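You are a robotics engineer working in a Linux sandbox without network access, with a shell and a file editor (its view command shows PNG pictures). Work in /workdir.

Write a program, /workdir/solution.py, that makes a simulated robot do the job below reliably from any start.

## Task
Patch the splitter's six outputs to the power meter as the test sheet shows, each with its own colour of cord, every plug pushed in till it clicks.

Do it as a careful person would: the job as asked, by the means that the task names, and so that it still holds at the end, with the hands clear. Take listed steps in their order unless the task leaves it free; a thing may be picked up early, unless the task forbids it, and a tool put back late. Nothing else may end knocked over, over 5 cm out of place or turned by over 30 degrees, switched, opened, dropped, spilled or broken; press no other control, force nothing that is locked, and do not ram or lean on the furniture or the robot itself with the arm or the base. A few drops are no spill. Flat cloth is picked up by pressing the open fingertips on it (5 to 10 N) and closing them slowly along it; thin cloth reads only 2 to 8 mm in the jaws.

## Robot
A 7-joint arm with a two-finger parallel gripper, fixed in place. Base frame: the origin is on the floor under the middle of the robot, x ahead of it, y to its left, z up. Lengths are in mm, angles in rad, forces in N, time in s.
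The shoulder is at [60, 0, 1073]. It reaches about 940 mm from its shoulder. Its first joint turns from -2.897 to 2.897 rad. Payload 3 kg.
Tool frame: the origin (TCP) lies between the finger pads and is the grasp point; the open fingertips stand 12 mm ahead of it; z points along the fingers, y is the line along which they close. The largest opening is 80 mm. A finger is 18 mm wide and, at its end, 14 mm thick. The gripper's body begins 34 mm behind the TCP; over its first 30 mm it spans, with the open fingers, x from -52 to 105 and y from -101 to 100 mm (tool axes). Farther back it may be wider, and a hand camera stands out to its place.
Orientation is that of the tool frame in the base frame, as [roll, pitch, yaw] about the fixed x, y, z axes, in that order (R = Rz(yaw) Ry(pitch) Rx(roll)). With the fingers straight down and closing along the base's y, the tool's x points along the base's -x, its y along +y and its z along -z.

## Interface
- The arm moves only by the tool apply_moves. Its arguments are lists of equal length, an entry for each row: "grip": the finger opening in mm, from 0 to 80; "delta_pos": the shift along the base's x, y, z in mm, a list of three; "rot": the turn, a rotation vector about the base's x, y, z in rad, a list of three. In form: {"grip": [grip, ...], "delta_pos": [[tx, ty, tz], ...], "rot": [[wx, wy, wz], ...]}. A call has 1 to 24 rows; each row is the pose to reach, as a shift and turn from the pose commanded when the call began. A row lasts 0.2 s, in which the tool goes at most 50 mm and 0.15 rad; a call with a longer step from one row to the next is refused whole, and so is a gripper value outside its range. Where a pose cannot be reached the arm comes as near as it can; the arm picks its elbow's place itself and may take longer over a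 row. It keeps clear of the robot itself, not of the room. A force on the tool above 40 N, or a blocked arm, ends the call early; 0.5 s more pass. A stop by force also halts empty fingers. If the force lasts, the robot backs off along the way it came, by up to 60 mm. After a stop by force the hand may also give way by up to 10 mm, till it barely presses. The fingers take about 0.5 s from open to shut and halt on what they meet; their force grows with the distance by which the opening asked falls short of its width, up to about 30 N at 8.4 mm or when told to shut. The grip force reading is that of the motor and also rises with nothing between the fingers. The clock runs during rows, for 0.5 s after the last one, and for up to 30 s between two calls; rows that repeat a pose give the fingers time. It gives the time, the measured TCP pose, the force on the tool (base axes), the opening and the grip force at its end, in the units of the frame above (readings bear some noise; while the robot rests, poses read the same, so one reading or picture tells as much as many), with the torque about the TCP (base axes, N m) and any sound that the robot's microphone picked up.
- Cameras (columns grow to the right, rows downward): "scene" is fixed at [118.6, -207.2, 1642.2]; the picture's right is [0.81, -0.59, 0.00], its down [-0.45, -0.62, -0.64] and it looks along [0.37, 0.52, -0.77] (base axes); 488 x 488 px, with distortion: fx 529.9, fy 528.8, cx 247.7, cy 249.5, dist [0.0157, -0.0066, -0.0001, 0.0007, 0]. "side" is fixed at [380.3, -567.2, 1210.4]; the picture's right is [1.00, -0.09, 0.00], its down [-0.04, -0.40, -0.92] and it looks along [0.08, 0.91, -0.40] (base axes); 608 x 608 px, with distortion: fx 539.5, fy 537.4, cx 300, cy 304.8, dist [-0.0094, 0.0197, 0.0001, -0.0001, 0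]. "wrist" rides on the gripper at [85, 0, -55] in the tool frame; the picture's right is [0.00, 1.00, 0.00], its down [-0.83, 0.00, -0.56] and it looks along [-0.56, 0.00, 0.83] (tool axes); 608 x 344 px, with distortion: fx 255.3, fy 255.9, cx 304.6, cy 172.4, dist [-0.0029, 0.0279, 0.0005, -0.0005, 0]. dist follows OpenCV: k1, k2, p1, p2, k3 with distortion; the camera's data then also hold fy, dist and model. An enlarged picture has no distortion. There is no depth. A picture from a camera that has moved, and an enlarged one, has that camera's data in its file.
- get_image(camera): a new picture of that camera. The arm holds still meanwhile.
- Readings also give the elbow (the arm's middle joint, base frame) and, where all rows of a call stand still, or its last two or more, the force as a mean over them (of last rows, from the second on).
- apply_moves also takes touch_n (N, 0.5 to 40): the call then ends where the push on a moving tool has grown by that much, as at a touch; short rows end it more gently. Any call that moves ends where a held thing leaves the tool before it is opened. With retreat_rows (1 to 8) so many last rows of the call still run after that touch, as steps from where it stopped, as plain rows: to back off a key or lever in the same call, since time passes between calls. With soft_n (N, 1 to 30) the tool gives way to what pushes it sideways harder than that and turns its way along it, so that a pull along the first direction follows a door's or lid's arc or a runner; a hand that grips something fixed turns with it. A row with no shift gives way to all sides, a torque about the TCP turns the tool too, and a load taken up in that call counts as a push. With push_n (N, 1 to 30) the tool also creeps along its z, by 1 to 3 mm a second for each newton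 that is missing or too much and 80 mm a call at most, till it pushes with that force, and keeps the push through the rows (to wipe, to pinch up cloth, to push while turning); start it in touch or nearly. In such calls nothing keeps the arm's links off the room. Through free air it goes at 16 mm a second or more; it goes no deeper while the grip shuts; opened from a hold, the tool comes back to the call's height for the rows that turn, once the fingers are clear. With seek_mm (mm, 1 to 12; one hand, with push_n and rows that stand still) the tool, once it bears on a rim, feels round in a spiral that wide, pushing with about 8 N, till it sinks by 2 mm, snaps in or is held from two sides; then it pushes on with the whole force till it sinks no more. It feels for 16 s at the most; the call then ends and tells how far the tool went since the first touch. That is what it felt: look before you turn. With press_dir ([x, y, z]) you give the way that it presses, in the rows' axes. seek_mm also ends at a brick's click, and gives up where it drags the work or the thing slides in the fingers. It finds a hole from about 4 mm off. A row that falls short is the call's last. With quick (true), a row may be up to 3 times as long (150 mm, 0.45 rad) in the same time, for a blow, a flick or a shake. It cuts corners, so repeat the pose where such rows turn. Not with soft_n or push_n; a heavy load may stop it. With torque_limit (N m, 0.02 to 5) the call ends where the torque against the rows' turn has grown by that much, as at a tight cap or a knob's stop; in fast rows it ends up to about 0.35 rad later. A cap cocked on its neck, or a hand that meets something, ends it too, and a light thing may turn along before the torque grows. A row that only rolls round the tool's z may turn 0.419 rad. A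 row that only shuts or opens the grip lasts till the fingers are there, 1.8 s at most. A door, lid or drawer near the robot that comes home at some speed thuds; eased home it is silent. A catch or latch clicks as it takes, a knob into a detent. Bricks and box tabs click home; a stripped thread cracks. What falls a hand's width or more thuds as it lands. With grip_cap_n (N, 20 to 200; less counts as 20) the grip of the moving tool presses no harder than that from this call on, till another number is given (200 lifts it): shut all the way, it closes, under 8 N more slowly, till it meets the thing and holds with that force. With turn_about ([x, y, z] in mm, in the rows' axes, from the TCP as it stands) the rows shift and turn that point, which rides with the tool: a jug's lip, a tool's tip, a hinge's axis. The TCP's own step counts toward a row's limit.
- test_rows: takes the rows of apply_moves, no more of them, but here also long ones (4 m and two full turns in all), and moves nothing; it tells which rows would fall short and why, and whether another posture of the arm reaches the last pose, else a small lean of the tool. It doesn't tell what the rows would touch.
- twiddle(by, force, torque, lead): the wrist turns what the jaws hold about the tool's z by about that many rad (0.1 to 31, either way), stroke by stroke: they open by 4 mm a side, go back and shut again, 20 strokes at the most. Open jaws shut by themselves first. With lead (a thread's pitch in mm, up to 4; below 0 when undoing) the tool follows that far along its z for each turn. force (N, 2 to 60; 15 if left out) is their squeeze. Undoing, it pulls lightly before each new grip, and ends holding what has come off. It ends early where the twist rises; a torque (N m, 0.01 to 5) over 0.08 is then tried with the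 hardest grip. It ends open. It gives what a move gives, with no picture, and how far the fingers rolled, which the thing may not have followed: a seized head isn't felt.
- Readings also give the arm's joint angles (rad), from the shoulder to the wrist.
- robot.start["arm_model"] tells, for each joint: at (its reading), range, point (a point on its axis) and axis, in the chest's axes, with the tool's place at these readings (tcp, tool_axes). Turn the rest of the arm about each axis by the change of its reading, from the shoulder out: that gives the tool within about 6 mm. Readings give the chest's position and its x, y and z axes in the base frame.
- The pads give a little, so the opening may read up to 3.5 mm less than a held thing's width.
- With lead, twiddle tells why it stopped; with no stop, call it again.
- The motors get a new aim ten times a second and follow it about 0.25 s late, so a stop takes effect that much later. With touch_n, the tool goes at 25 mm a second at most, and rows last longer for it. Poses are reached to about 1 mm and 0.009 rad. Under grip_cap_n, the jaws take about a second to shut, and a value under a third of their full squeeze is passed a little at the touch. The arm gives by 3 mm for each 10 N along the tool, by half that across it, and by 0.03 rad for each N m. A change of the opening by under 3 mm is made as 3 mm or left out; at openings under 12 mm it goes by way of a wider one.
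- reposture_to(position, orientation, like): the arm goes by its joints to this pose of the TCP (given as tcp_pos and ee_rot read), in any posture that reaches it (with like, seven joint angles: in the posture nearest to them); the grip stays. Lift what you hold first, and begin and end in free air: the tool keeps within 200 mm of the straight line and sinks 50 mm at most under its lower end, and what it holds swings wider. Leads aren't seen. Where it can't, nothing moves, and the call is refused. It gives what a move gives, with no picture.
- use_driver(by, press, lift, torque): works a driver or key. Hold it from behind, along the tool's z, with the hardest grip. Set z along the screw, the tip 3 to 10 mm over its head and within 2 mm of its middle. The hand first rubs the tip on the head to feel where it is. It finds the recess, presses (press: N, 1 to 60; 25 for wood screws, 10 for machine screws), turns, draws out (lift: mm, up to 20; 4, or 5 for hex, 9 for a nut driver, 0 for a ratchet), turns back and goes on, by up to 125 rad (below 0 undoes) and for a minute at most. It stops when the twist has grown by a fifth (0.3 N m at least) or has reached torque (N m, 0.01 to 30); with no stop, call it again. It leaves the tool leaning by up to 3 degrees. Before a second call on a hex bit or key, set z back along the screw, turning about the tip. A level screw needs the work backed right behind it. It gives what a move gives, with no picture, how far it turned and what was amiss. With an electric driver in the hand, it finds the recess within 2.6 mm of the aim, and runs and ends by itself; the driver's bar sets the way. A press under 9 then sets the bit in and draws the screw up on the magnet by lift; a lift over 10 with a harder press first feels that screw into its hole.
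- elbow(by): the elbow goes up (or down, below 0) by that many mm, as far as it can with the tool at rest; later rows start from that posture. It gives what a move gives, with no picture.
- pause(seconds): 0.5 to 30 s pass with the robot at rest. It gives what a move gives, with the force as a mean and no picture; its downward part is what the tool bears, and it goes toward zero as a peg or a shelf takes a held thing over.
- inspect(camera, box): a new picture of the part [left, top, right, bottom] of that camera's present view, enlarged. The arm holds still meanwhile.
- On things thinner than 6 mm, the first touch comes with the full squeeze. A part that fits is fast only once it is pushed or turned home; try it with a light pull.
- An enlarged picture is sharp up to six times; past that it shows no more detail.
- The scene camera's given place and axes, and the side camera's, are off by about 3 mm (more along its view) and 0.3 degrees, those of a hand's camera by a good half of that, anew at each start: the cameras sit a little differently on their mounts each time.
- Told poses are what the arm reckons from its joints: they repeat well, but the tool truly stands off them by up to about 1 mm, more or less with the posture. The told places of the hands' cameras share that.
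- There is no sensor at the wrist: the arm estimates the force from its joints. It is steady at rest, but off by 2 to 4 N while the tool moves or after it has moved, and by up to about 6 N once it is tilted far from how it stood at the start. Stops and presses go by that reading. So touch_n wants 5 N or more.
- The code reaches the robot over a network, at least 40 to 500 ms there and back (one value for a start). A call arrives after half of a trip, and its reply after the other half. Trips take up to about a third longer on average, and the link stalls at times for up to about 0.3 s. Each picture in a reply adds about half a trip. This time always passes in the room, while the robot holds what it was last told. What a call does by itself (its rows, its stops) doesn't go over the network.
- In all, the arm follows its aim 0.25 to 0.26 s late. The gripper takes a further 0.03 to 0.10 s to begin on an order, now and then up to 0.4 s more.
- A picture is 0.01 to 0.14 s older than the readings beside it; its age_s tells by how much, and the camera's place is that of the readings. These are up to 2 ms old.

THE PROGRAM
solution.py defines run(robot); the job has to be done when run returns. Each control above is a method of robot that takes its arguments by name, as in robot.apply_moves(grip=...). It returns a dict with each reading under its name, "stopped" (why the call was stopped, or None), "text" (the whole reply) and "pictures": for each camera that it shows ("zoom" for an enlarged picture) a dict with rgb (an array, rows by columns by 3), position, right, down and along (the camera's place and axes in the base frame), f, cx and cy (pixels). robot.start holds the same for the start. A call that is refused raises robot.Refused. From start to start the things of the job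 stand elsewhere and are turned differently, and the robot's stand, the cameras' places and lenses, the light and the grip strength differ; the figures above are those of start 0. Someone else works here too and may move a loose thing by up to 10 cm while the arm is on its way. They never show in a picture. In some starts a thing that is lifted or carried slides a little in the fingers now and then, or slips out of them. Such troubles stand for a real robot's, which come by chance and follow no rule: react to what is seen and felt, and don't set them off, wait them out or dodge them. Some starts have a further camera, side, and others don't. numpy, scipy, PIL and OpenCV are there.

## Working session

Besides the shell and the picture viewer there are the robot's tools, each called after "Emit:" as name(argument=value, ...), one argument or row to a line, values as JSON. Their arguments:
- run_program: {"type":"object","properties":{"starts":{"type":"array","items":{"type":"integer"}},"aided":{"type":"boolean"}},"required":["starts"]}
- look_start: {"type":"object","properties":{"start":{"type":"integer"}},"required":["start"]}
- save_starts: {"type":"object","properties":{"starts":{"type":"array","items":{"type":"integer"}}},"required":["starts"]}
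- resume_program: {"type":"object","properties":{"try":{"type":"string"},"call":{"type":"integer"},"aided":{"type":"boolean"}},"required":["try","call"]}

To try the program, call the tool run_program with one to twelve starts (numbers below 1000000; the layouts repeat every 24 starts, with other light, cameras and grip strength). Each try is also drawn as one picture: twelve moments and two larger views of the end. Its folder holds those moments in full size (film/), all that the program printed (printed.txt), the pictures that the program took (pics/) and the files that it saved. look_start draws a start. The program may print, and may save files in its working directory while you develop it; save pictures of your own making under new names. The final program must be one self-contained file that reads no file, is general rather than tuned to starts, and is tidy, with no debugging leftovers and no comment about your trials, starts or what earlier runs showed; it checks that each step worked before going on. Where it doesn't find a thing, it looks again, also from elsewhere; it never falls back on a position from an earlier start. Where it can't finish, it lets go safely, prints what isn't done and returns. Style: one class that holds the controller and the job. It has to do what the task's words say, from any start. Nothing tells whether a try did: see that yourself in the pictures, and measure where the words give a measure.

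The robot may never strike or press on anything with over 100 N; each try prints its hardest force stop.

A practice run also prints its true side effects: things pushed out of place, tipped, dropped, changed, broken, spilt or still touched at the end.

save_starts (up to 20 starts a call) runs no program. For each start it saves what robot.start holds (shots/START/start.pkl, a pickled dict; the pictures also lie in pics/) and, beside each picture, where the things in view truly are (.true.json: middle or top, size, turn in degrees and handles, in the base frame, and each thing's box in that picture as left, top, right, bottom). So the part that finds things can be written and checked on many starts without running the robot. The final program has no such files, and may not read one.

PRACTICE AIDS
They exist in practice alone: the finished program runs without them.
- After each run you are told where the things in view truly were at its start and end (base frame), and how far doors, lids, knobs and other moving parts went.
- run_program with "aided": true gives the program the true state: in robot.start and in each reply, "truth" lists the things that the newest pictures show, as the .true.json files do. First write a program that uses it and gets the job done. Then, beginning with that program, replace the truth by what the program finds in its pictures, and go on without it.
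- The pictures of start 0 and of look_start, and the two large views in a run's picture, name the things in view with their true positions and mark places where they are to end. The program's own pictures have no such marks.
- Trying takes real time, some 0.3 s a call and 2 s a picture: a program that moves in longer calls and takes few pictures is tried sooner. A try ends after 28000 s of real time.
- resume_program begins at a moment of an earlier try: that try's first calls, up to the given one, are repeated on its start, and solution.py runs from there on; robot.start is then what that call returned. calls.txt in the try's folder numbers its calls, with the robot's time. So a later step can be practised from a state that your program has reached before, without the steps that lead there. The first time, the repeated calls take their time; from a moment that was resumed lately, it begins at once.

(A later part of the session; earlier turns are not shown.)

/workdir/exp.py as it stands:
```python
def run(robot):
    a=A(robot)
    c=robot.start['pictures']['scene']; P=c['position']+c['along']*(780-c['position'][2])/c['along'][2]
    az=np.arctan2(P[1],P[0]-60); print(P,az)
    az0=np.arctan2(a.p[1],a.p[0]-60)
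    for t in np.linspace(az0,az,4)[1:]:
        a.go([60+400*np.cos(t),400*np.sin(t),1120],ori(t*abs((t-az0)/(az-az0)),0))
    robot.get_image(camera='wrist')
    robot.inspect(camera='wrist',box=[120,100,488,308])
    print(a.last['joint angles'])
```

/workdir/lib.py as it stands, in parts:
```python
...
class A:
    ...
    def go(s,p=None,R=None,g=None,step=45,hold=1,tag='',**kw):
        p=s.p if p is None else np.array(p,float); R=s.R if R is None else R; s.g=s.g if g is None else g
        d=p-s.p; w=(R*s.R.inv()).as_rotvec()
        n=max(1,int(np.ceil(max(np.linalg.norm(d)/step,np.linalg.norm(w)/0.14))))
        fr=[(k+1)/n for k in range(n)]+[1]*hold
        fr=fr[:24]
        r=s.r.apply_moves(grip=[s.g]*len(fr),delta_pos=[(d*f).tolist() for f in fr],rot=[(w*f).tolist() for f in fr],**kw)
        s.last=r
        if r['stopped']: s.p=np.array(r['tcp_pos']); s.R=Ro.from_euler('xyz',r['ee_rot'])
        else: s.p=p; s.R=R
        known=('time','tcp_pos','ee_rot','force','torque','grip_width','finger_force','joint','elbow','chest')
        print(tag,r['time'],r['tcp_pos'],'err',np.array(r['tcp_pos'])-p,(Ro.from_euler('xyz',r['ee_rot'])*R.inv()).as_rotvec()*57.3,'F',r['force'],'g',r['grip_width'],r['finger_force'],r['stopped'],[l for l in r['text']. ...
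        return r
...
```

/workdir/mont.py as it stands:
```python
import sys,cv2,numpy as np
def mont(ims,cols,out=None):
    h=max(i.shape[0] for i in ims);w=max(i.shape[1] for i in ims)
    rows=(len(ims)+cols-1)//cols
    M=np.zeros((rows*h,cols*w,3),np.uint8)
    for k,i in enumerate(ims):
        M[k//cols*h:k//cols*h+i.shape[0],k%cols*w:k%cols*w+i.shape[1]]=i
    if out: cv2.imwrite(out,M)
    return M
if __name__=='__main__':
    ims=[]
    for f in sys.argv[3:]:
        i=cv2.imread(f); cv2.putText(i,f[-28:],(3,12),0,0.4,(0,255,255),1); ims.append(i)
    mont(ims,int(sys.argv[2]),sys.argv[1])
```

Emit:
run_program(
  starts=[0,1,2,3,4,5,6,7,8,9,10,11],
)

```text
start 0: the program ran to its end; ended at 4 s after 5 calls; force stops 0; side effects: none; picture: runs/012_start0/film.png
truly, at the start (base frame, mm): blue patch cord middle [435.0, 427.0, 742.0]; blue plug middle [436.0, 725.0, 744.0], turned 0.0 degrees; blue plug middle [437.0, 129.0, 744.0], turned -180.0 degrees; orange patch cord middle [374.0, 309.0, 742.0]; orange plug middle [352.0, 603.0, 744.0], turned 2.0 degrees; orange plug middle [388.0, 18.0, 744.0], turned -173.0 degrees; green patch cord middle [562.0, 391.0, 742.0]; green plug middle [592.0, 688.0, 744.0], turned -6.0 degrees; green plug middle [533.0, 94.0, 744.0], turned 174.0 degrees; brown patch cord middle [445.0, 264.0, 743.0]; brown plug middle [331.0, 525.0, 746.0], turned 45.0 degrees; brown plug middle [477.0, -28.0, 744.0], turned -176.0 degrees; red patch cord middle [586.0, 235.0, 742.0]; red plug middle [592.0, 533.0, 744.0], turned -1.0 degrees; red plug middle [581.0, -63.0, 744.0], turned 179.0 degrees; yellow patch cord middle [346.0, 433.0, 742.0]
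truly, at the end (base frame, mm): blue patch cord middle [435.0, 427.0, 742.0]; blue plug middle [436.0, 725.0, 744.0], turned 0.0 degrees; blue plug middle [437.0, 129.0, 744.0], turned -180.0 degrees; orange patch cord middle [374.0, 309.0, 742.0]; orange plug middle [352.0, 603.0, 744.0], turned 2.0 degrees; orange plug middle [388.0, 18.0, 744.0], turned -173.0 degrees; green patch cord middle [562.0, 391.0, 742.0]; green plug middle [592.0, 688.0, 744.0], turned -6.0 degrees; green plug middle [533.0, 94.0, 744.0], turned 174.0 degrees; brown patch cord middle [445.0, 264.0, 743.0]; brown plug middle [331.0, 525.0, 746.0], turned 45.0 degrees; brown plug middle [477.0, -28.0, 744.0], turned -176.0 degrees; red patch cord middle [586.0, 235.0, 742.0]; red plug middle [592.0, 533.0, 744.0], turned -1.0 degrees; red plug middle [581.0, -63.0, 744.0], turned 179.0 degrees; yellow patch cord middle [346.0, 433.0, 742.0]
[538.26 373.8  780.  ] 0.6634111740079564
 1.5 [194.7, 377.1, 1120.0] err [0.4  0.32 0.  ] [-0.29  0.    0.07] F [1.0, -0.7, 1.9] g 80.0 0.1 None []
 2.9 [294.1, 324.3, 1119.7] err [ 0.09 -0.11 -0.3 ] [-0.23 -0.03 -0.  ] F [1.2, -1.2, 0.5] g 80.0 0.1 None []
 4.2 [375.7, 245.6, 1119.9] err [ 0.54 -0.72 -0.1 ] [0.   0.15 0.18] F [-0.7, -0.4, 2.3] g 80.0 0.2 None []
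[1.086, -0.525, -0.37, 2.428, -0.192, 1.216, 0.164]

start 1: the program ran to its end; ended at 6 s after 5 calls; force stops 0; side effects: none; picture: runs/012_start1/film.png
truly, at the start (base frame, mm): blue patch cord middle [486.0, 446.0, 742.0]; blue plug middle [472.0, 744.0, 744.0], turned 3.0 degrees; blue plug middle [504.0, 149.0, 744.0], turned -177.0 degrees; orange patch cord middle [358.0, 189.0, 742.0]; orange plug middle [350.0, 488.0, 744.0], turned 1.0 degrees; orange plug middle [362.0, -109.0, 744.0], turned -179.0 degrees; green patch cord middle [451.0, 318.0, 742.0]; green plug middle [488.0, 612.0, 745.0], turned -12.0 degrees; green plug middle [405.0, 24.0, 744.0], turned 172.0 degrees; brown patch cord middle [443.0, 275.0, 742.0]; brown plug middle [392.0, 565.0, 744.0], turned 10.0 degrees; brown plug middle [496.0, -17.0, 744.0], turned -169.0 degrees; red patch cord middle [494.0, 382.0, 742.0]; red plug middle [539.0, 675.0, 744.0], turned -8.0 degrees; red plug middle [454.0, 89.0, 745.0], turned 172.0 degrees; yellow patch cord middle [310.0, 280.0, 742.0]
truly, at the end (base frame, mm): blue patch cord middle [486.0, 446.0, 742.0]; blue plug middle [472.0, 744.0, 744.0], turned 3.0 degrees; blue plug middle [504.0, 149.0, 744.0], turned -177.0 degrees; orange patch cord middle [358.0, 189.0, 742.0]; orange plug middle [350.0, 488.0, 744.0], turned 1.0 degrees; orange plug middle [362.0, -109.0, 744.0], turned -179.0 degrees; green patch cord middle [451.0, 318.0, 742.0]; green plug middle [488.0, 612.0, 745.0], turned -12.0 degrees; green plug middle [405.0, 24.0, 744.0], turned 172.0 degrees; brown patch cord middle [443.0, 275.0, 742.0]; brown plug middle [392.0, 565.0, 744.0], turned 10.0 degrees; brown plug middle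 [496.0, -17.0, 744.0], turned -169.0 degrees; red patch cord middle [494.0, 382.0, 742.0]; red plug middle [539.0, 675.0, 744.0], turned -8.0 degrees; red plug middle [454.0, 89.0, 745.0], turned 172.0 degrees; yellow patch cord middle [310.0, 280.0, 742.0]
[482.3  271.05 780.  ] 0.5706121453232768
 1.6 [438.8, 128.0, 1119.6] err [-0.27  0.3  -0.4 ] [-0.09 -0.01 -0.1 ] F [1.0, 0.0, -0.6] g 80.0 0.0 None []
 2.9 [419.8, 173.3, 1119.4] err [-0.76  0.11 -0.6 ] [-0.09 -0.03 -0.22] F [0.1, 1.6, 0.1] g 80.0 0.0 None []
 4.3 [396.7, 216.1, 1119.8] err [ 0.07  0.04 -0.2 ] [-0.17 -0.11 -0.06] F [-0.6, 0.7, 0.8] g 80.0 0.1 None []
[0.574, -0.487, -0.002, 2.435, -0.003, 1.196, 0.005]

start 2: the program ran to its end; ended at 5 s after 5 calls; force stops 0; side effects: none; picture: runs/012_start2/film.png
truly, at the start (base frame, mm): blue patch cord middle [622.0, 192.0, 742.0]; blue plug middle [666.0, 487.0, 744.0], turned -8.0 degrees; blue plug middle [579.0, -104.0, 744.0], turned 172.0 degrees; orange patch cord middle [442.0, 110.0, 742.0]; orange plug middle [443.0, 408.0, 744.0], turned 0.0 degrees; orange plug middle [442.0, -188.0, 744.0], turned 180.0 degrees; green patch cord middle [630.0, 170.0, 742.0]; green plug middle [619.0, 465.0, 744.0], turned 1.0 degrees; green plug middle [635.0, -126.0, 744.0], turned -178.0 degrees; brown patch cord middle [539.0, 182.0, 742.0]; brown plug middle [561.0, 479.0, 744.0], turned -4.0 degrees; brown plug middle [517.0, -115.0, 744.0], turned 176.0 degrees; red patch cord middle [696.0, 57.0, 742.0]; red plug middle [660.0, 353.0, 744.0], turned 6.0 degrees; red plug middle [735.0, -239.0, 744.0], turned -173.0 degrees; yellow patch cord middle [470.0, 72.0, 742.0]
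truly, at the end (base frame, mm): blue patch cord middle [622.0, 192.0, 742.0]; blue plug middle [666.0, 487.0, 744.0], turned -8.0 degrees; blue plug middle [579.0, -104.0, 744.0], turned 172.0 degrees; orange patch cord middle [442.0, 110.0, 742.0]; orange plug middle [443.0, 408.0, 744.0], turned 0.0 degrees; orange plug middle [442.0, -188.0, 744.0], turned 180.0 degrees; green patch cord middle [630.0, 170.0, 742.0]; green plug middle [619.0, 465.0, 744.0], turned 1.0 degrees; green plug middle [635.0, -126.0, 744.0], turned -178.0 degrees; brown patch cord middle [539.0, 182.0, 742.0]; brown plug middle [561.0, 479.0, 744.0], turned -4.0 degrees; brown plug middle [517.0, -115.0, 744.0], turned 176.0 degrees; red patch cord middle [696.0, 57.0, 742.0]; red plug middle [660.0, 353.0, 744.0], turned 6.0 degrees; red plug middle [735.0, -239.0, 744.0], turned -173.0 degrees; yellow patch cord middle [470.0, 72.0, 742.0]
[666.65 210.44 780.  ] 0.33390524337366007
 1.5 [429.9, 151.2, 1119.9] err [-0.48  0.13 -0.1 ] [ 0.03 -0.05  0.09] F [0.3, -0.2, -0.4] g 80.0 0.0 None []
 2.6 [434.1, 141.4, 1119.8] err [-0.18  0.27 -0.2 ] [-0.01 -0.12 -0.1 ] F [-0.4, -0.2, 0.4] g 80.0 0.0 None []
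 3.8 [438.1, 131.4, 1120.0] err [0.19 0.31 0.  ] [-0.07 -0.08 -0.25] F [0.0, -0.7, -0.9] g 80.0 0.1 None []
[1.243, -0.702, -0.752, 2.41, -0.476, 1.312, 0.422]

start 3: the program crashed; ended at 0 s after 1 calls; force stops 0; side effects: none; picture: runs/012_start3/film.png
truly, at the start (base frame, mm): blue patch cord middle [513.0, 310.0, 742.0]; blue plug middle [568.0, 603.0, 744.0], turned -11.0 degrees; blue plug middle [458.0, 17.0, 745.0], turned 169.0 degrees; orange patch cord middle [405.0, 152.0, 742.0]; orange plug middle [398.0, 450.0, 744.0], turned 1.0 degrees; orange plug middle [413.0, -146.0, 744.0], turned -179.0 degrees; green patch cord middle [580.0, 354.0, 742.0]; green plug middle [625.0, 649.0, 744.0], turned -9.0 degrees; green plug middle [535.0, 59.0, 744.0], turned 171.0 degrees; brown patch cord middle [441.0, 240.0, 742.0]; brown plug middle [443.0, 539.0, 744.0], turned 0.0 degrees; brown plug middle [439.0, -58.0, 744.0], turned 180.0 degrees; red patch cord middle [474.0, 204.0, 742.0]; red plug middle [479.0, 502.0, 744.0], turned -1.0 degrees; red plug middle [470.0, -94.0, 744.0], turned 179.0 degrees; yellow patch cord middle [323.0, 204.0, 742.0]
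truly, at the end (base frame, mm): blue patch cord middle [513.0, 310.0, 742.0]; blue plug middle [568.0, 603.0, 744.0], turned -11.0 degrees; blue plug middle [458.0, 17.0, 745.0], turned 169.0 degrees; orange patch cord middle [405.0, 152.0, 742.0]; orange plug middle [398.0, 450.0, 744.0], turned 1.0 degrees; orange plug middle [413.0, -146.0, 744.0], turned -179.0 degrees; green patch cord middle [580.0, 354.0, 742.0]; green plug middle [625.0, 649.0, 744.0], turned -9.0 degrees; green plug middle [535.0, 59.0, 744.0], turned 171.0 degrees; brown patch cord middle [441.0, 240.0, 742.0]; brown plug middle [443.0, 539.0, 744.0], turned 0.0 degrees; brown plug middle [439.0, -58.0, 744.0], turned 180.0 degrees; red patch cord middle [474.0, 204.0, 742.0]; red plug middle [479.0, 502.0, 744.0], turned -1.0 degrees; red plug middle [470.0, -94.0, 744.0], turned 179.0 degrees; yellow patch cord middle [323.0, 204.0, 742.0]
[503.94 224.04 780.  ] 0.4673667499433575
Traceback (most recent call last):
  File "solution.py", line 37, in run
    a.go([60+400*np.cos(t),400*np.sin(t),1120],ori(t*abs((t-az0)/(az-az0)),0))
    ~~~~^^^^^^^^^^^^^^^^^^^^^^^^^^^^^^^^^^^^^^^^^^^^^^^^^^^^^^^^^^^^^^^^^^^^^^
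  File "solution.py", line 16, in go
    r=s.r.apply_moves(grip=[s.g]*len(fr),delta_pos=[(d*f).tolist() for f in fr],rot=[(w*f).tolist() for f in fr],**kw)
Refused: 80.1 is not a number from 0 to 80

start 4: the program ran to its end; ended at 4 s after 5 calls; force stops 0; side effects: none; picture: runs/012_start4/film.png
truly, at the start (base frame, mm): blue patch cord middle [430.0, 370.0, 742.0]; blue plug middle [417.0, 668.0, 744.0], turned 2.0 degrees; blue plug middle [442.0, 72.0, 744.0], turned -178.0 degrees; orange patch cord middle [328.0, 275.0, 742.0]; orange plug middle [313.0, 573.0, 744.0], turned 3.0 degrees; orange plug middle [344.0, -23.0, 744.0], turned -177.0 degrees; green patch cord middle [559.0, 355.0, 742.0]; green plug middle [602.0, 650.0, 744.0], turned -8.0 degrees; green plug middle [514.0, 60.0, 744.0], turned 173.0 degrees; brown patch cord middle [401.0, 265.0, 742.0]; brown plug middle [360.0, 560.0, 744.0], turned 8.0 degrees; brown plug middle [441.0, -31.0, 744.0], turned -172.0 degrees; red patch cord middle [518.0, 209.0, 742.0]; red plug middle [480.0, 505.0, 744.0], turned 8.0 degrees; red plug middle [563.0, -86.0, 744.0], turned -172.0 degrees; yellow patch cord middle [352.0, 395.0, 742.0]
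truly, at the end (base frame, mm): blue patch cord middle [430.0, 370.0, 742.0]; blue plug middle [417.0, 668.0, 744.0], turned 2.0 degrees; blue plug middle [442.0, 72.0, 744.0], turned -178.0 degrees; orange patch cord middle [328.0, 275.0, 742.0]; orange plug middle [313.0, 573.0, 744.0], turned 3.0 degrees; orange plug middle [344.0, -23.0, 744.0], turned -177.0 degrees; green patch cord middle [559.0, 355.0, 742.0]; green plug middle [602.0, 650.0, 744.0], turned -8.0 degrees; green plug middle [514.0, 60.0, 744.0], turned 173.0 degrees; brown patch cord middle [401.0, 265.0, 742.0]; brown plug middle [360.0, 560.0, 744.0], turned 8.0 degrees; brown plug middle [441.0, -31.0, 744.0], turned -172.0 degrees; red patch cord middle [518.0, 209.0, 742.0]; red plug middle [480.0, 505.0, 744.0], turned 8.0 degrees; red plug middle [563.0, -86.0, 744.0], turned -172.0 degrees; yellow patch cord middle [352.0, 395.0, 742.0]
[504.53 301.59 780.  ] 0.5961195823357164
 1.7 [317.5, 305.6, 1119.8] err [-0.72  0.11 -0.2 ] [ 0.31  0.09 -0.01] F [0.7, 0.6, 0.0] g 80.0 0.0 None []
 2.9 [357.3, 267.9, 1120.4] err [-0.08  0.38  0.4 ] [0.23 0.25 0.13] F [-0.1, 1.1, 0.5] g 80.0 0.1 None []
 4.1 [391.2, 224.6, 1120.3] err [0.19 0.03 0.3 ] [0.27 0.18 0.03] F [0.0, 1.0, -1.3] g 80.0 0.1 None []
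[0.923, -0.511, -0.286, 2.431, -0.143, 1.208, 0.126]

start 5: the program ran to its end; ended at 6 s after 5 calls; force stops 0; side effects: none; picture: runs/012_start5/film.png
truly, at the start (base frame, mm): blue patch cord middle [559.0, 362.0, 742.0]; blue plug middle [592.0, 655.0, 744.0], turned 3.0 degrees; blue plug middle [581.0, 71.0, 744.0], turned -160.0 degrees; orange patch cord middle [384.0, 214.0, 742.0]; orange plug middle [361.0, 512.0, 744.0], turned 4.0 degrees; orange plug middle [407.0, -83.0, 744.0], turned -176.0 degrees; green patch cord middle [588.0, 337.0, 742.0]; green plug middle [551.0, 628.0, 744.0], turned 8.0 degrees; green plug middle [601.0, 42.0, 744.0], turned -177.0 degrees; brown patch cord middle [462.0, 305.0, 742.0]; brown plug middle [461.0, 603.0, 744.0], turned 0.0 degrees; brown plug middle [464.0, 7.0, 744.0], turned -180.0 degrees; red patch cord middle [497.0, 227.0, 742.0]; red plug middle [488.0, 524.0, 744.0], turned 2.0 degrees; red plug middle [511.0, -70.0, 744.0], turned -179.0 degrees; yellow patch cord middle [413.0, 297.0, 742.0]
truly, at the end (base frame, mm): blue patch cord middle [559.0, 362.0, 742.0]; blue plug middle [592.0, 655.0, 744.0], turned 3.0 degrees; blue plug middle [581.0, 71.0, 744.0], turned -160.0 degrees; orange patch cord middle [384.0, 214.0, 742.0]; orange plug middle [361.0, 512.0, 744.0], turned 4.0 degrees; orange plug middle [407.0, -83.0, 744.0], turned -176.0 degrees; green patch cord middle [588.0, 337.0, 742.0]; green plug middle [551.0, 628.0, 744.0], turned 8.0 degrees; green plug middle [601.0, 42.0, 744.0], turned -177.0 degrees; brown patch cord middle [462.0, 305.0, 742.0]; brown plug middle [461.0, 603.0, 744.0], turned 0.0 degrees; brown plug middle [464.0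, 7.0, 744.0], turned -180.0 degrees; red patch cord middle [497.0, 227.0, 742.0]; red plug middle [488.0, 524.0, 744.0], turned 2.0 degrees; red plug middle [511.0, -70.0, 744.0], turned -179.0 degrees; yellow patch cord middle [413.0, 297.0, 742.0]
[574.96 259.72 780.  ] 0.46712370556134114
 1.7 [269.1, 341.2, 1119.8] err [ 0.2   0.08 -0.2 ] [ 0.12 -0.08 -0.11] F [1.5, 1.1, 0.4] g 80.0 0.1 None []
 3.3 [354.1, 270.5, 1120.1] err [-0.15 -0.46  0.1 ] [0.28 0.15 0.2 ] F [0.4, 1.3, 1.4] g 80.0 0.1 None []
 5.0 [417.3, 179.8, 1120.3] err [ 0.15 -0.33  0.3 ] [ 0.1  -0.27  0.14] F [-0.2, -0.5, 0.0] g 80.0 0.0 None []
[1.079, -0.578, -0.525, 2.428, -0.295, 1.236, 0.255]

start 6: the program ran to its end; ended at 5 s after 5 calls; force stops 0; side effects: none; picture: runs/012_start6/film.png
truly, at the start (base frame, mm): blue patch cord middle [579.0, -79.0, 742.0]; blue plug middle [788.0, 129.0, 745.0], turned -45.0 degrees; blue plug middle [368.0, -286.0, 744.0], turned 127.0 degrees; orange patch cord middle [417.0, -76.0, 742.0]; orange plug middle [639.0, 124.0, 744.0], turned -48.0 degrees; orange plug middle [196.0, -276.0, 744.0], turned 132.0 degrees; green patch cord middle [693.0, -93.0, 742.0]; green plug middle [907.0, 114.0, 744.0], turned -46.0 degrees; green plug middle [478.0, -300.0, 744.0], turned 134.0 degrees; brown patch cord middle [465.0, -122.0, 743.0]; brown plug middle [673.0, 90.0, 744.0], turned -42.0 degrees; brown plug middle [285.0, -356.0, 744.0], turned 139.0 degrees; red patch cord middle [520.0, -136.0, 742.0]; red plug middle [761.0, 38.0, 744.0], turned -55.0 degrees; red plug middle [277.0, -307.0, 744.0], turned 128.0 degrees; yellow patch cord middle [634.0, 6.0, 742.0]
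truly, at the end (base frame, mm): blue patch cord middle [579.0, -79.0, 742.0]; blue plug middle [788.0, 129.0, 745.0], turned -45.0 degrees; blue plug middle [368.0, -286.0, 744.0], turned 127.0 degrees; orange patch cord middle [417.0, -76.0, 742.0]; orange plug middle [639.0, 124.0, 744.0], turned -48.0 degrees; orange plug middle [196.0, -276.0, 744.0], turned 132.0 degrees; green patch cord middle [693.0, -93.0, 742.0]; green plug middle [907.0, 114.0, 744.0], turned -46.0 degrees; green plug middle [478.0, -300.0, 744.0], turned 134.0 degrees; brown patch cord middle [465.0, -122.0, 743.0]; brown plug middle [673.0, 90.0, 744.0], turned -42.0 degrees; brown plug middle [285.0, -356.0, 744.0], turned 139.0 degrees; red patch cord middle [520.0, -136.0, 742.0]; red plug middle [761.0, 38.0, 744.0], turned -55.0 degrees; red plug middle [277.0, -307.0, 744.0], turned 128.0 degrees; yellow patch cord middle [634.0, 6.0, 742.0]
[ 540.53 -138.91  780.  ] -0.2814063809118812
 1.5 [453.1, 72.4, 1119.7] err [-0.19 -0.58 -0.3 ] [ 0.1  -0.11 -0.09] F [-0.6, 0.6, -0.9] g 80.0 0.1 None []
 3.0 [459.4, -20.5, 1119.7] err [-0.12 -0.92 -0.3 ] [ 0.09 -0.12  0.06] F [-0.9, 2.3, 1.9] g 80.0 0.0 None []
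 4.4 [443.9, -111.2, 1119.7] err [-0.37 -0.12 -0.3 ] [ 0.06  0.1  -0.18] F [-1.5, 2.5, -0.1] g 80.0 0.0 None []
[0.283, -0.559, -0.485, 2.426, -0.265, 1.234, 0.237]

start 7: the program ran to its end; ended at 5 s after 5 calls; force stops 0; side effects: none; picture: runs/012_start7/film.png
truly, at the start (base frame, mm): blue patch cord middle [650.0, 341.0, 742.0]; blue plug middle [655.0, 638.0, 744.0], turned 0.0 degrees; blue plug middle [651.0, 44.0, 744.0], turned 175.0 degrees; orange patch cord middle [454.0, 66.0, 742.0]; orange plug middle [450.0, 364.0, 744.0], turned 1.0 degrees; orange plug middle [458.0, -232.0, 744.0], turned -179.0 degrees; green patch cord middle [659.0, 268.0, 742.0]; green plug middle [694.0, 563.0, 744.0], turned -7.0 degrees; green plug middle [623.0, -28.0, 744.0], turned 173.0 degrees; brown patch cord middle [547.0, 140.0, 742.0]; brown plug middle [534.0, 437.0, 744.0], turned 2.0 degrees; brown plug middle [560.0, -156.0, 744.0], turned -180.0 degrees; red patch cord middle [574.0, 214.0, 742.0]; red plug middle [575.0, 504.0, 744.0], turned -9.0 degrees; red plug middle [580.0, -80.0, 744.0], turned -179.0 degrees; yellow patch cord middle [581.0, 220.0, 742.0]
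truly, at the end (base frame, mm): blue patch cord middle [650.0, 341.0, 742.0]; blue plug middle [655.0, 638.0, 744.0], turned 0.0 degrees; blue plug middle [651.0, 44.0, 744.0], turned 175.0 degrees; orange patch cord middle [454.0, 66.0, 742.0]; orange plug middle [450.0, 364.0, 744.0], turned 1.0 degrees; orange plug middle [458.0, -232.0, 744.0], turned -179.0 degrees; green patch cord middle [659.0, 268.0, 742.0]; green plug middle [694.0, 563.0, 744.0], turned -7.0 degrees; green plug middle [623.0, -28.0, 744.0], turned 173.0 degrees; brown patch cord middle [547.0, 140.0, 742.0]; brown plug middle [534.0, 437.0, 744.0], turned 2.0 degrees; brown plug middle [560.0, -156.0, 744.0], turned -180.0 degrees; red patch cord middle [574.0, 214.0, 742.0]; red plug middle [575.0, 504.0, 744.0], turned -9.0 degrees; red plug middle [580.0, -80.0, 744.0], turned -179.0 degrees; yellow patch cord middle [581.0, 220.0, 742.0]
[556.03 128.89 780.  ] 0.2542141212065766
 1.3 [394.1, 219.5, 1120.4] err [-0.19 -0.16  0.4 ] [ 0.16 -0.03  0.1 ] F [-0.1, 2.3, 0.3] g 80.0 0.0 None []
 2.7 [425.3, 162.2, 1119.6] err [-0.3  -0.09 -0.4 ] [-0.03 -0.01 -0.17] F [-1.0, 1.5, -0.1] g 80.0 0.2 None []
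 4.0 [447.2, 100.4, 1120.4] err [ 0.06 -0.19  0.4 ] [0.09 0.02 0.02] F [0.2, 2.3, -0.9] g 80.0 0.1 None []
[0.602, -0.513, -0.304, 2.429, -0.155, 1.21, 0.136]

start 8: the program ran to its end; ended at 5 s after 5 calls; force stops 0; side effects: none; picture: runs/012_start8/film.png
truly, at the start (base frame, mm): blue patch cord middle [550.0, 370.0, 742.0]; blue plug middle [587.0, 666.0, 744.0], turned -7.0 degrees; blue plug middle [513.0, 74.0, 744.0], turned 173.0 degrees; orange patch cord middle [417.0, 191.0, 742.0]; orange plug middle [386.0, 485.0, 744.0], turned 5.0 degrees; orange plug middle [442.0, -103.0, 744.0], turned -174.0 degrees; green patch cord middle [593.0, 330.0, 742.0]; green plug middle [618.0, 627.0, 744.0], turned -5.0 degrees; green plug middle [568.0, 33.0, 744.0], turned 175.0 degrees; brown patch cord middle [471.0, 240.0, 743.0]; brown plug middle [475.0, 526.0, 744.0], turned -17.0 degrees; brown plug middle [484.0, -51.0, 744.0], turned -179.0 degrees; red patch cord middle [475.0, 152.0, 742.0]; red plug middle [485.0, 447.0, 744.0], turned -4.0 degrees; red plug middle [471.0, -143.0, 744.0], turned 179.0 degrees; yellow patch cord middle [424.0, 316.0, 742.0]
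truly, at the end (base frame, mm): blue patch cord middle [550.0, 370.0, 742.0]; blue plug middle [587.0, 666.0, 744.0], turned -7.0 degrees; blue plug middle [513.0, 74.0, 744.0], turned 173.0 degrees; orange patch cord middle [417.0, 191.0, 742.0]; orange plug middle [386.0, 485.0, 744.0], turned 5.0 degrees; orange plug middle [442.0, -103.0, 744.0], turned -174.0 degrees; green patch cord middle [593.0, 330.0, 742.0]; green plug middle [618.0, 627.0, 744.0], turned -5.0 degrees; green plug middle [568.0, 33.0, 744.0], turned 175.0 degrees; brown patch cord middle [471.0, 240.0, 743.0]; brown plug middle [475.0, 526.0, 744.0], turned -17.0 degrees; brown plug middle [484.0, -51.0, 744.0], turned -179.0 degrees; red patch cord middle [475.0, 152.0, 742.0]; red plug middle [485.0, 447.0, 744.0], turned -4.0 degrees; red plug middle [471.0, -143.0, 744.0], turned 179.0 degrees; yellow patch cord middle [424.0, 316.0, 742.0]
[560.24 255.39 780.  ] 0.4720463544110643
 1.5 [294.9, 324.0, 1119.8] err [ 0.21  0.09 -0.2 ] [-0.02 -0.01  0.17] F [-0.2, -1.2, 0.0] g 79.9 0.0 None []
 2.9 [364.1, 260.2, 1120.3] err [0.21 0.1  0.3 ] [-0.06 -0.09  0.04] F [-1.3, -1.6, -1.4] g 79.9 0.0 None []
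 4.3 [416.8, 181.5, 1120.7] err [ 0.54 -0.38  0.7 ] [ 0.06 -0.04  0.03] F [-0.5, -0.2, -0.1] g 79.9 0.1 None []
[0.99, -0.546, -0.447, 2.426, -0.243, 1.225, 0.211]

start 9: the program ran to its end; ended at 7 s after 5 calls; force stops 0; side effects: none; picture: runs/012_start9/film.png
truly, at the start (base frame, mm): blue patch cord middle [385.0, 373.0, 743.0]; blue plug middle [230.0, 625.0, 744.0], turned 34.0 degrees; blue plug middle [540.0, 118.0, 744.0], turned -148.0 degrees; orange patch cord middle [423.0, 386.0, 742.0]; orange plug middle [194.0, 578.0, 744.0], turned 49.0 degrees; orange plug middle [654.0, 199.0, 744.0], turned -130.0 degrees; green patch cord middle [401.0, 566.0, 742.0]; green plug middle [197.0, 783.0, 744.0], turned 43.0 degrees; green plug middle [606.0, 349.0, 744.0], turned -137.0 degrees; brown patch cord middle [333.0, 494.0, 742.0]; brown plug middle [120.0, 701.0, 745.0], turned 45.0 degrees; brown plug middle [549.0, 289.0, 745.0], turned -134.0 degrees; red patch cord middle [484.0, 455.0, 742.0]; red plug middle [278.0, 671.0, 744.0], turned 44.0 degrees; red plug middle [690.0, 240.0, 744.0], turned -136.0 degrees; yellow patch cord middle [262.0, 527.0, 742.0]
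truly, at the end (base frame, mm): blue patch cord middle [385.0, 373.0, 743.0]; blue plug middle [230.0, 625.0, 744.0], turned 34.0 degrees; blue plug middle [540.0, 118.0, 744.0], turned -148.0 degrees; orange patch cord middle [423.0, 386.0, 742.0]; orange plug middle [194.0, 578.0, 744.0], turned 49.0 degrees; orange plug middle [654.0, 199.0, 744.0], turned -130.0 degrees; green patch cord middle [401.0, 566.0, 742.0]; green plug middle [197.0, 783.0, 744.0], turned 43.0 degrees; green plug middle [606.0, 349.0, 744.0], turned -137.0 degrees; brown patch cord middle [333.0, 494.0, 742.0]; brown plug middle [120.0, 701.0, 745.0], turned 45.0 degrees; brown plug middle [549.0, 289.0, 745.0], turned -134.0 degrees; red patch cord middle [484.0, 455.0, 742.0]; red plug middle [278.0, 671.0, 744.0], turned 44.0 degrees; red plug middle [690.0, 240.0, 744.0], turned -136.0 degrees; yellow patch cord middle [262.0, 527.0, 742.0]
[380.39 479.82 780.  ] 0.9820581616918509
 2.0 [126.7, 394.4, 1119.9] err [ 0.1  -0.02 -0.1 ] [0.03 0.02 0.1 ] F [-0.4, -0.9, -0.4] g 79.9 0.1 None []
 3.8 [207.3, 371.6, 1120.0] err [-0.33 -0.16  0.  ] [ 0.06  0.23 -0.15] F [-1.0, -0.1, 0.1] g 79.9 0.1 None []
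 5.3 [282.3, 332.3, 1119.9] err [ 0.18 -0.36 -0.1 ] [ 0.08 -0.09  0.03] F [-0.3, 0.5, -1.8] g 79.9 0.0 None []
[1.117, -0.494, -0.119, 2.436, -0.059, 1.196, 0.051]

start 10: the program ran to its end; ended at 5 s after 5 calls; force stops 0; side effects: none; picture: runs/012_start10/film.png
truly, at the start (base frame, mm): blue patch cord middle [481.0, 466.0, 742.0]; blue plug middle [498.0, 758.0, 744.0], turned -1.0 degrees; blue plug middle [455.0, 178.0, 744.0], turned -173.0 degrees; orange patch cord middle [437.0, 241.0, 742.0]; orange plug middle [399.0, 537.0, 744.0], turned 7.0 degrees; orange plug middle [475.0, -55.0, 744.0], turned -173.0 degrees; green patch cord middle [558.0, 307.0, 742.0]; green plug middle [569.0, 605.0, 744.0], turned -2.0 degrees; green plug middle [547.0, 9.0, 744.0], turned 178.0 degrees; brown patch cord middle [539.0, 415.0, 742.0]; brown plug middle [534.0, 714.0, 744.0], turned 2.0 degrees; brown plug middle [541.0, 117.0, 744.0], turned -176.0 degrees; red patch cord middle [487.0, 345.0, 743.0]; red plug middle [491.0, 642.0, 745.0], turned 1.0 degrees; red plug middle [479.0, 49.0, 744.0], turned -174.0 degrees; yellow patch cord middle [358.0, 352.0, 742.0]
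truly, at the end (base frame, mm): blue patch cord middle [481.0, 466.0, 742.0]; blue plug middle [498.0, 758.0, 744.0], turned -1.0 degrees; blue plug middle [455.0, 178.0, 744.0], turned -173.0 degrees; orange patch cord middle [437.0, 241.0, 742.0]; orange plug middle [399.0, 537.0, 744.0], turned 7.0 degrees; orange plug middle [475.0, -55.0, 744.0], turned -173.0 degrees; green patch cord middle [558.0, 307.0, 742.0]; green plug middle [569.0, 605.0, 744.0], turned -2.0 degrees; green plug middle [547.0, 9.0, 744.0], turned 178.0 degrees; brown patch cord middle [539.0, 415.0, 742.0]; brown plug middle [534.0, 714.0, 744.0], turned 2.0 degrees; brown plug middle [541.0, 117.0, 744.0], turned -176.0 degrees; red patch cord middle [487.0, 345.0, 743.0]; red plug middle [491.0, 642.0, 745.0], turned 1.0 degrees; red plug middle [479.0, 49.0, 744.0], turned -174.0 degrees; yellow patch cord middle [358.0, 352.0, 742.0]
[539.26 316.08 780.  ] 0.5830264383788417
 1.4 [402.6, 205.5, 1119.7] err [-0.74  0.28 -0.3 ] [-0.11  0.1   0.  ] F [-0.8, -0.5, -1.2] g 79.9 0.0 None []
 2.8 [398.0, 212.6, 1119.9] err [-0.72 -0.17 -0.1 ] [-0.11  0.02 -0.02] F [0.5, 0.3, -0.3] g 79.9 0.0 None []
 4.1 [393.2, 219.7, 1119.8] err [-0.72 -0.52 -0.2 ] [-0.04  0.11 -0.02] F [0.1, 0.5, 0.2] g 79.9 0.2 None []
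[0.62, -0.49, -0.031, 2.435, -0.017, 1.199, 0.014]

start 11: the program ran to its end; ended at 4 s after 5 calls; force stops 0; side effects: none; picture: runs/012_start11/film.png
truly, at the start (base frame, mm): blue patch cord middle [684.0, -138.0, 742.0]; blue plug middle [894.0, 73.0, 744.0], turned -45.0 degrees; blue plug middle [477.0, -353.0, 744.0], turned 137.0 degrees; orange patch cord middle [527.0, -75.0, 742.0]; orange plug middle [746.0, 120.0, 744.0], turned -44.0 degrees; orange plug middle [322.0, -287.0, 744.0], turned 133.0 degrees; green patch cord middle [697.0, -246.0, 742.0]; green plug middle [917.0, -45.0, 744.0], turned -48.0 degrees; green plug middle [476.0, -446.0, 744.0], turned 132.0 degrees; brown patch cord middle [542.0, -256.0, 742.0]; brown plug middle [726.0, -21.0, 744.0], turned -38.0 degrees; brown plug middle [361.0, -492.0, 744.0], turned 142.0 degrees; red patch cord middle [549.0, -322.0, 742.0]; red plug middle [790.0, -146.0, 744.0], turned -55.0 degrees; red plug middle [305.0, -492.0, 744.0], turned 126.0 degrees; yellow patch cord middle [516.0, -126.0, 742.0]
truly, at the end (base frame, mm): blue patch cord middle [684.0, -138.0, 742.0]; blue plug middle [894.0, 73.0, 744.0], turned -45.0 degrees; blue plug middle [477.0, -353.0, 744.0], turned 137.0 degrees; orange patch cord middle [527.0, -75.0, 742.0]; orange plug middle [746.0, 120.0, 744.0], turned -44.0 degrees; orange plug middle [322.0, -287.0, 744.0], turned 133.0 degrees; green patch cord middle [697.0, -246.0, 742.0]; green plug middle [917.0, -45.0, 744.0], turned -48.0 degrees; green plug middle [476.0, -446.0, 744.0], turned 132.0 degrees; brown patch cord middle [542.0, -256.0, 742.0]; brown plug middle [726.0, -21.0, 744.0], turned -38.0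 degrees; brown plug middle [361.0, -492.0, 744.0], turned 142.0 degrees; red patch cord middle [549.0, -322.0, 742.0]; red plug middle [790.0, -146.0, 744.0], turned -55.0 degrees; red plug middle [305.0, -492.0, 744.0], turned 126.0 degrees; yellow patch cord middle [516.0, -126.0, 742.0]
[ 600.78 -159.89  780.  ] -0.28747606724200014
 1.3 [448.8, -91.2, 1120.0] err [-0.62  0.17  0.  ] [-0.05 -0.17 -0.22] F [-0.5, -1.3, -1.1] g 79.9 0.0 None []
 2.4 [446.6, -102.5, 1120.0] err [-0.06 -0.07  0.  ] [-0.01 -0.23  0.  ] F [0.9, -1.2, -2.0] g 79.9 0.0 None []
 3.4 [443.1, -113.4, 1119.7] err [-0.49  0.01 -0.3 ] [-0.04 -0.23 -0.12] F [0.8, 0.7, -2.9] g 79.9 0.0 None []
[-0.202, -0.494, -0.075, 2.438, -0.038, 1.194, 0.037]
```

```bash
cd /workdir; sed -i "s/a=A(robot)/a=A(robot); a.g=80; import lib_dummy/" exp.py; sed -i "s/; import lib_dummy//; s/print(P,az)/pass/; s/    print(a.last.*//" exp.py; (sed "s/        print(tag,r/        if 0: print(tag,r/" lib.py; cat exp.py) > solution.py; python3 mont.py v/a.png 3 $(for i in 0 1 2 4 5 6 7 8 9 10 11; do ls runs/012_start$i/pics/*_wrist.png | tail -1; done)
```

```text
(no output)
```

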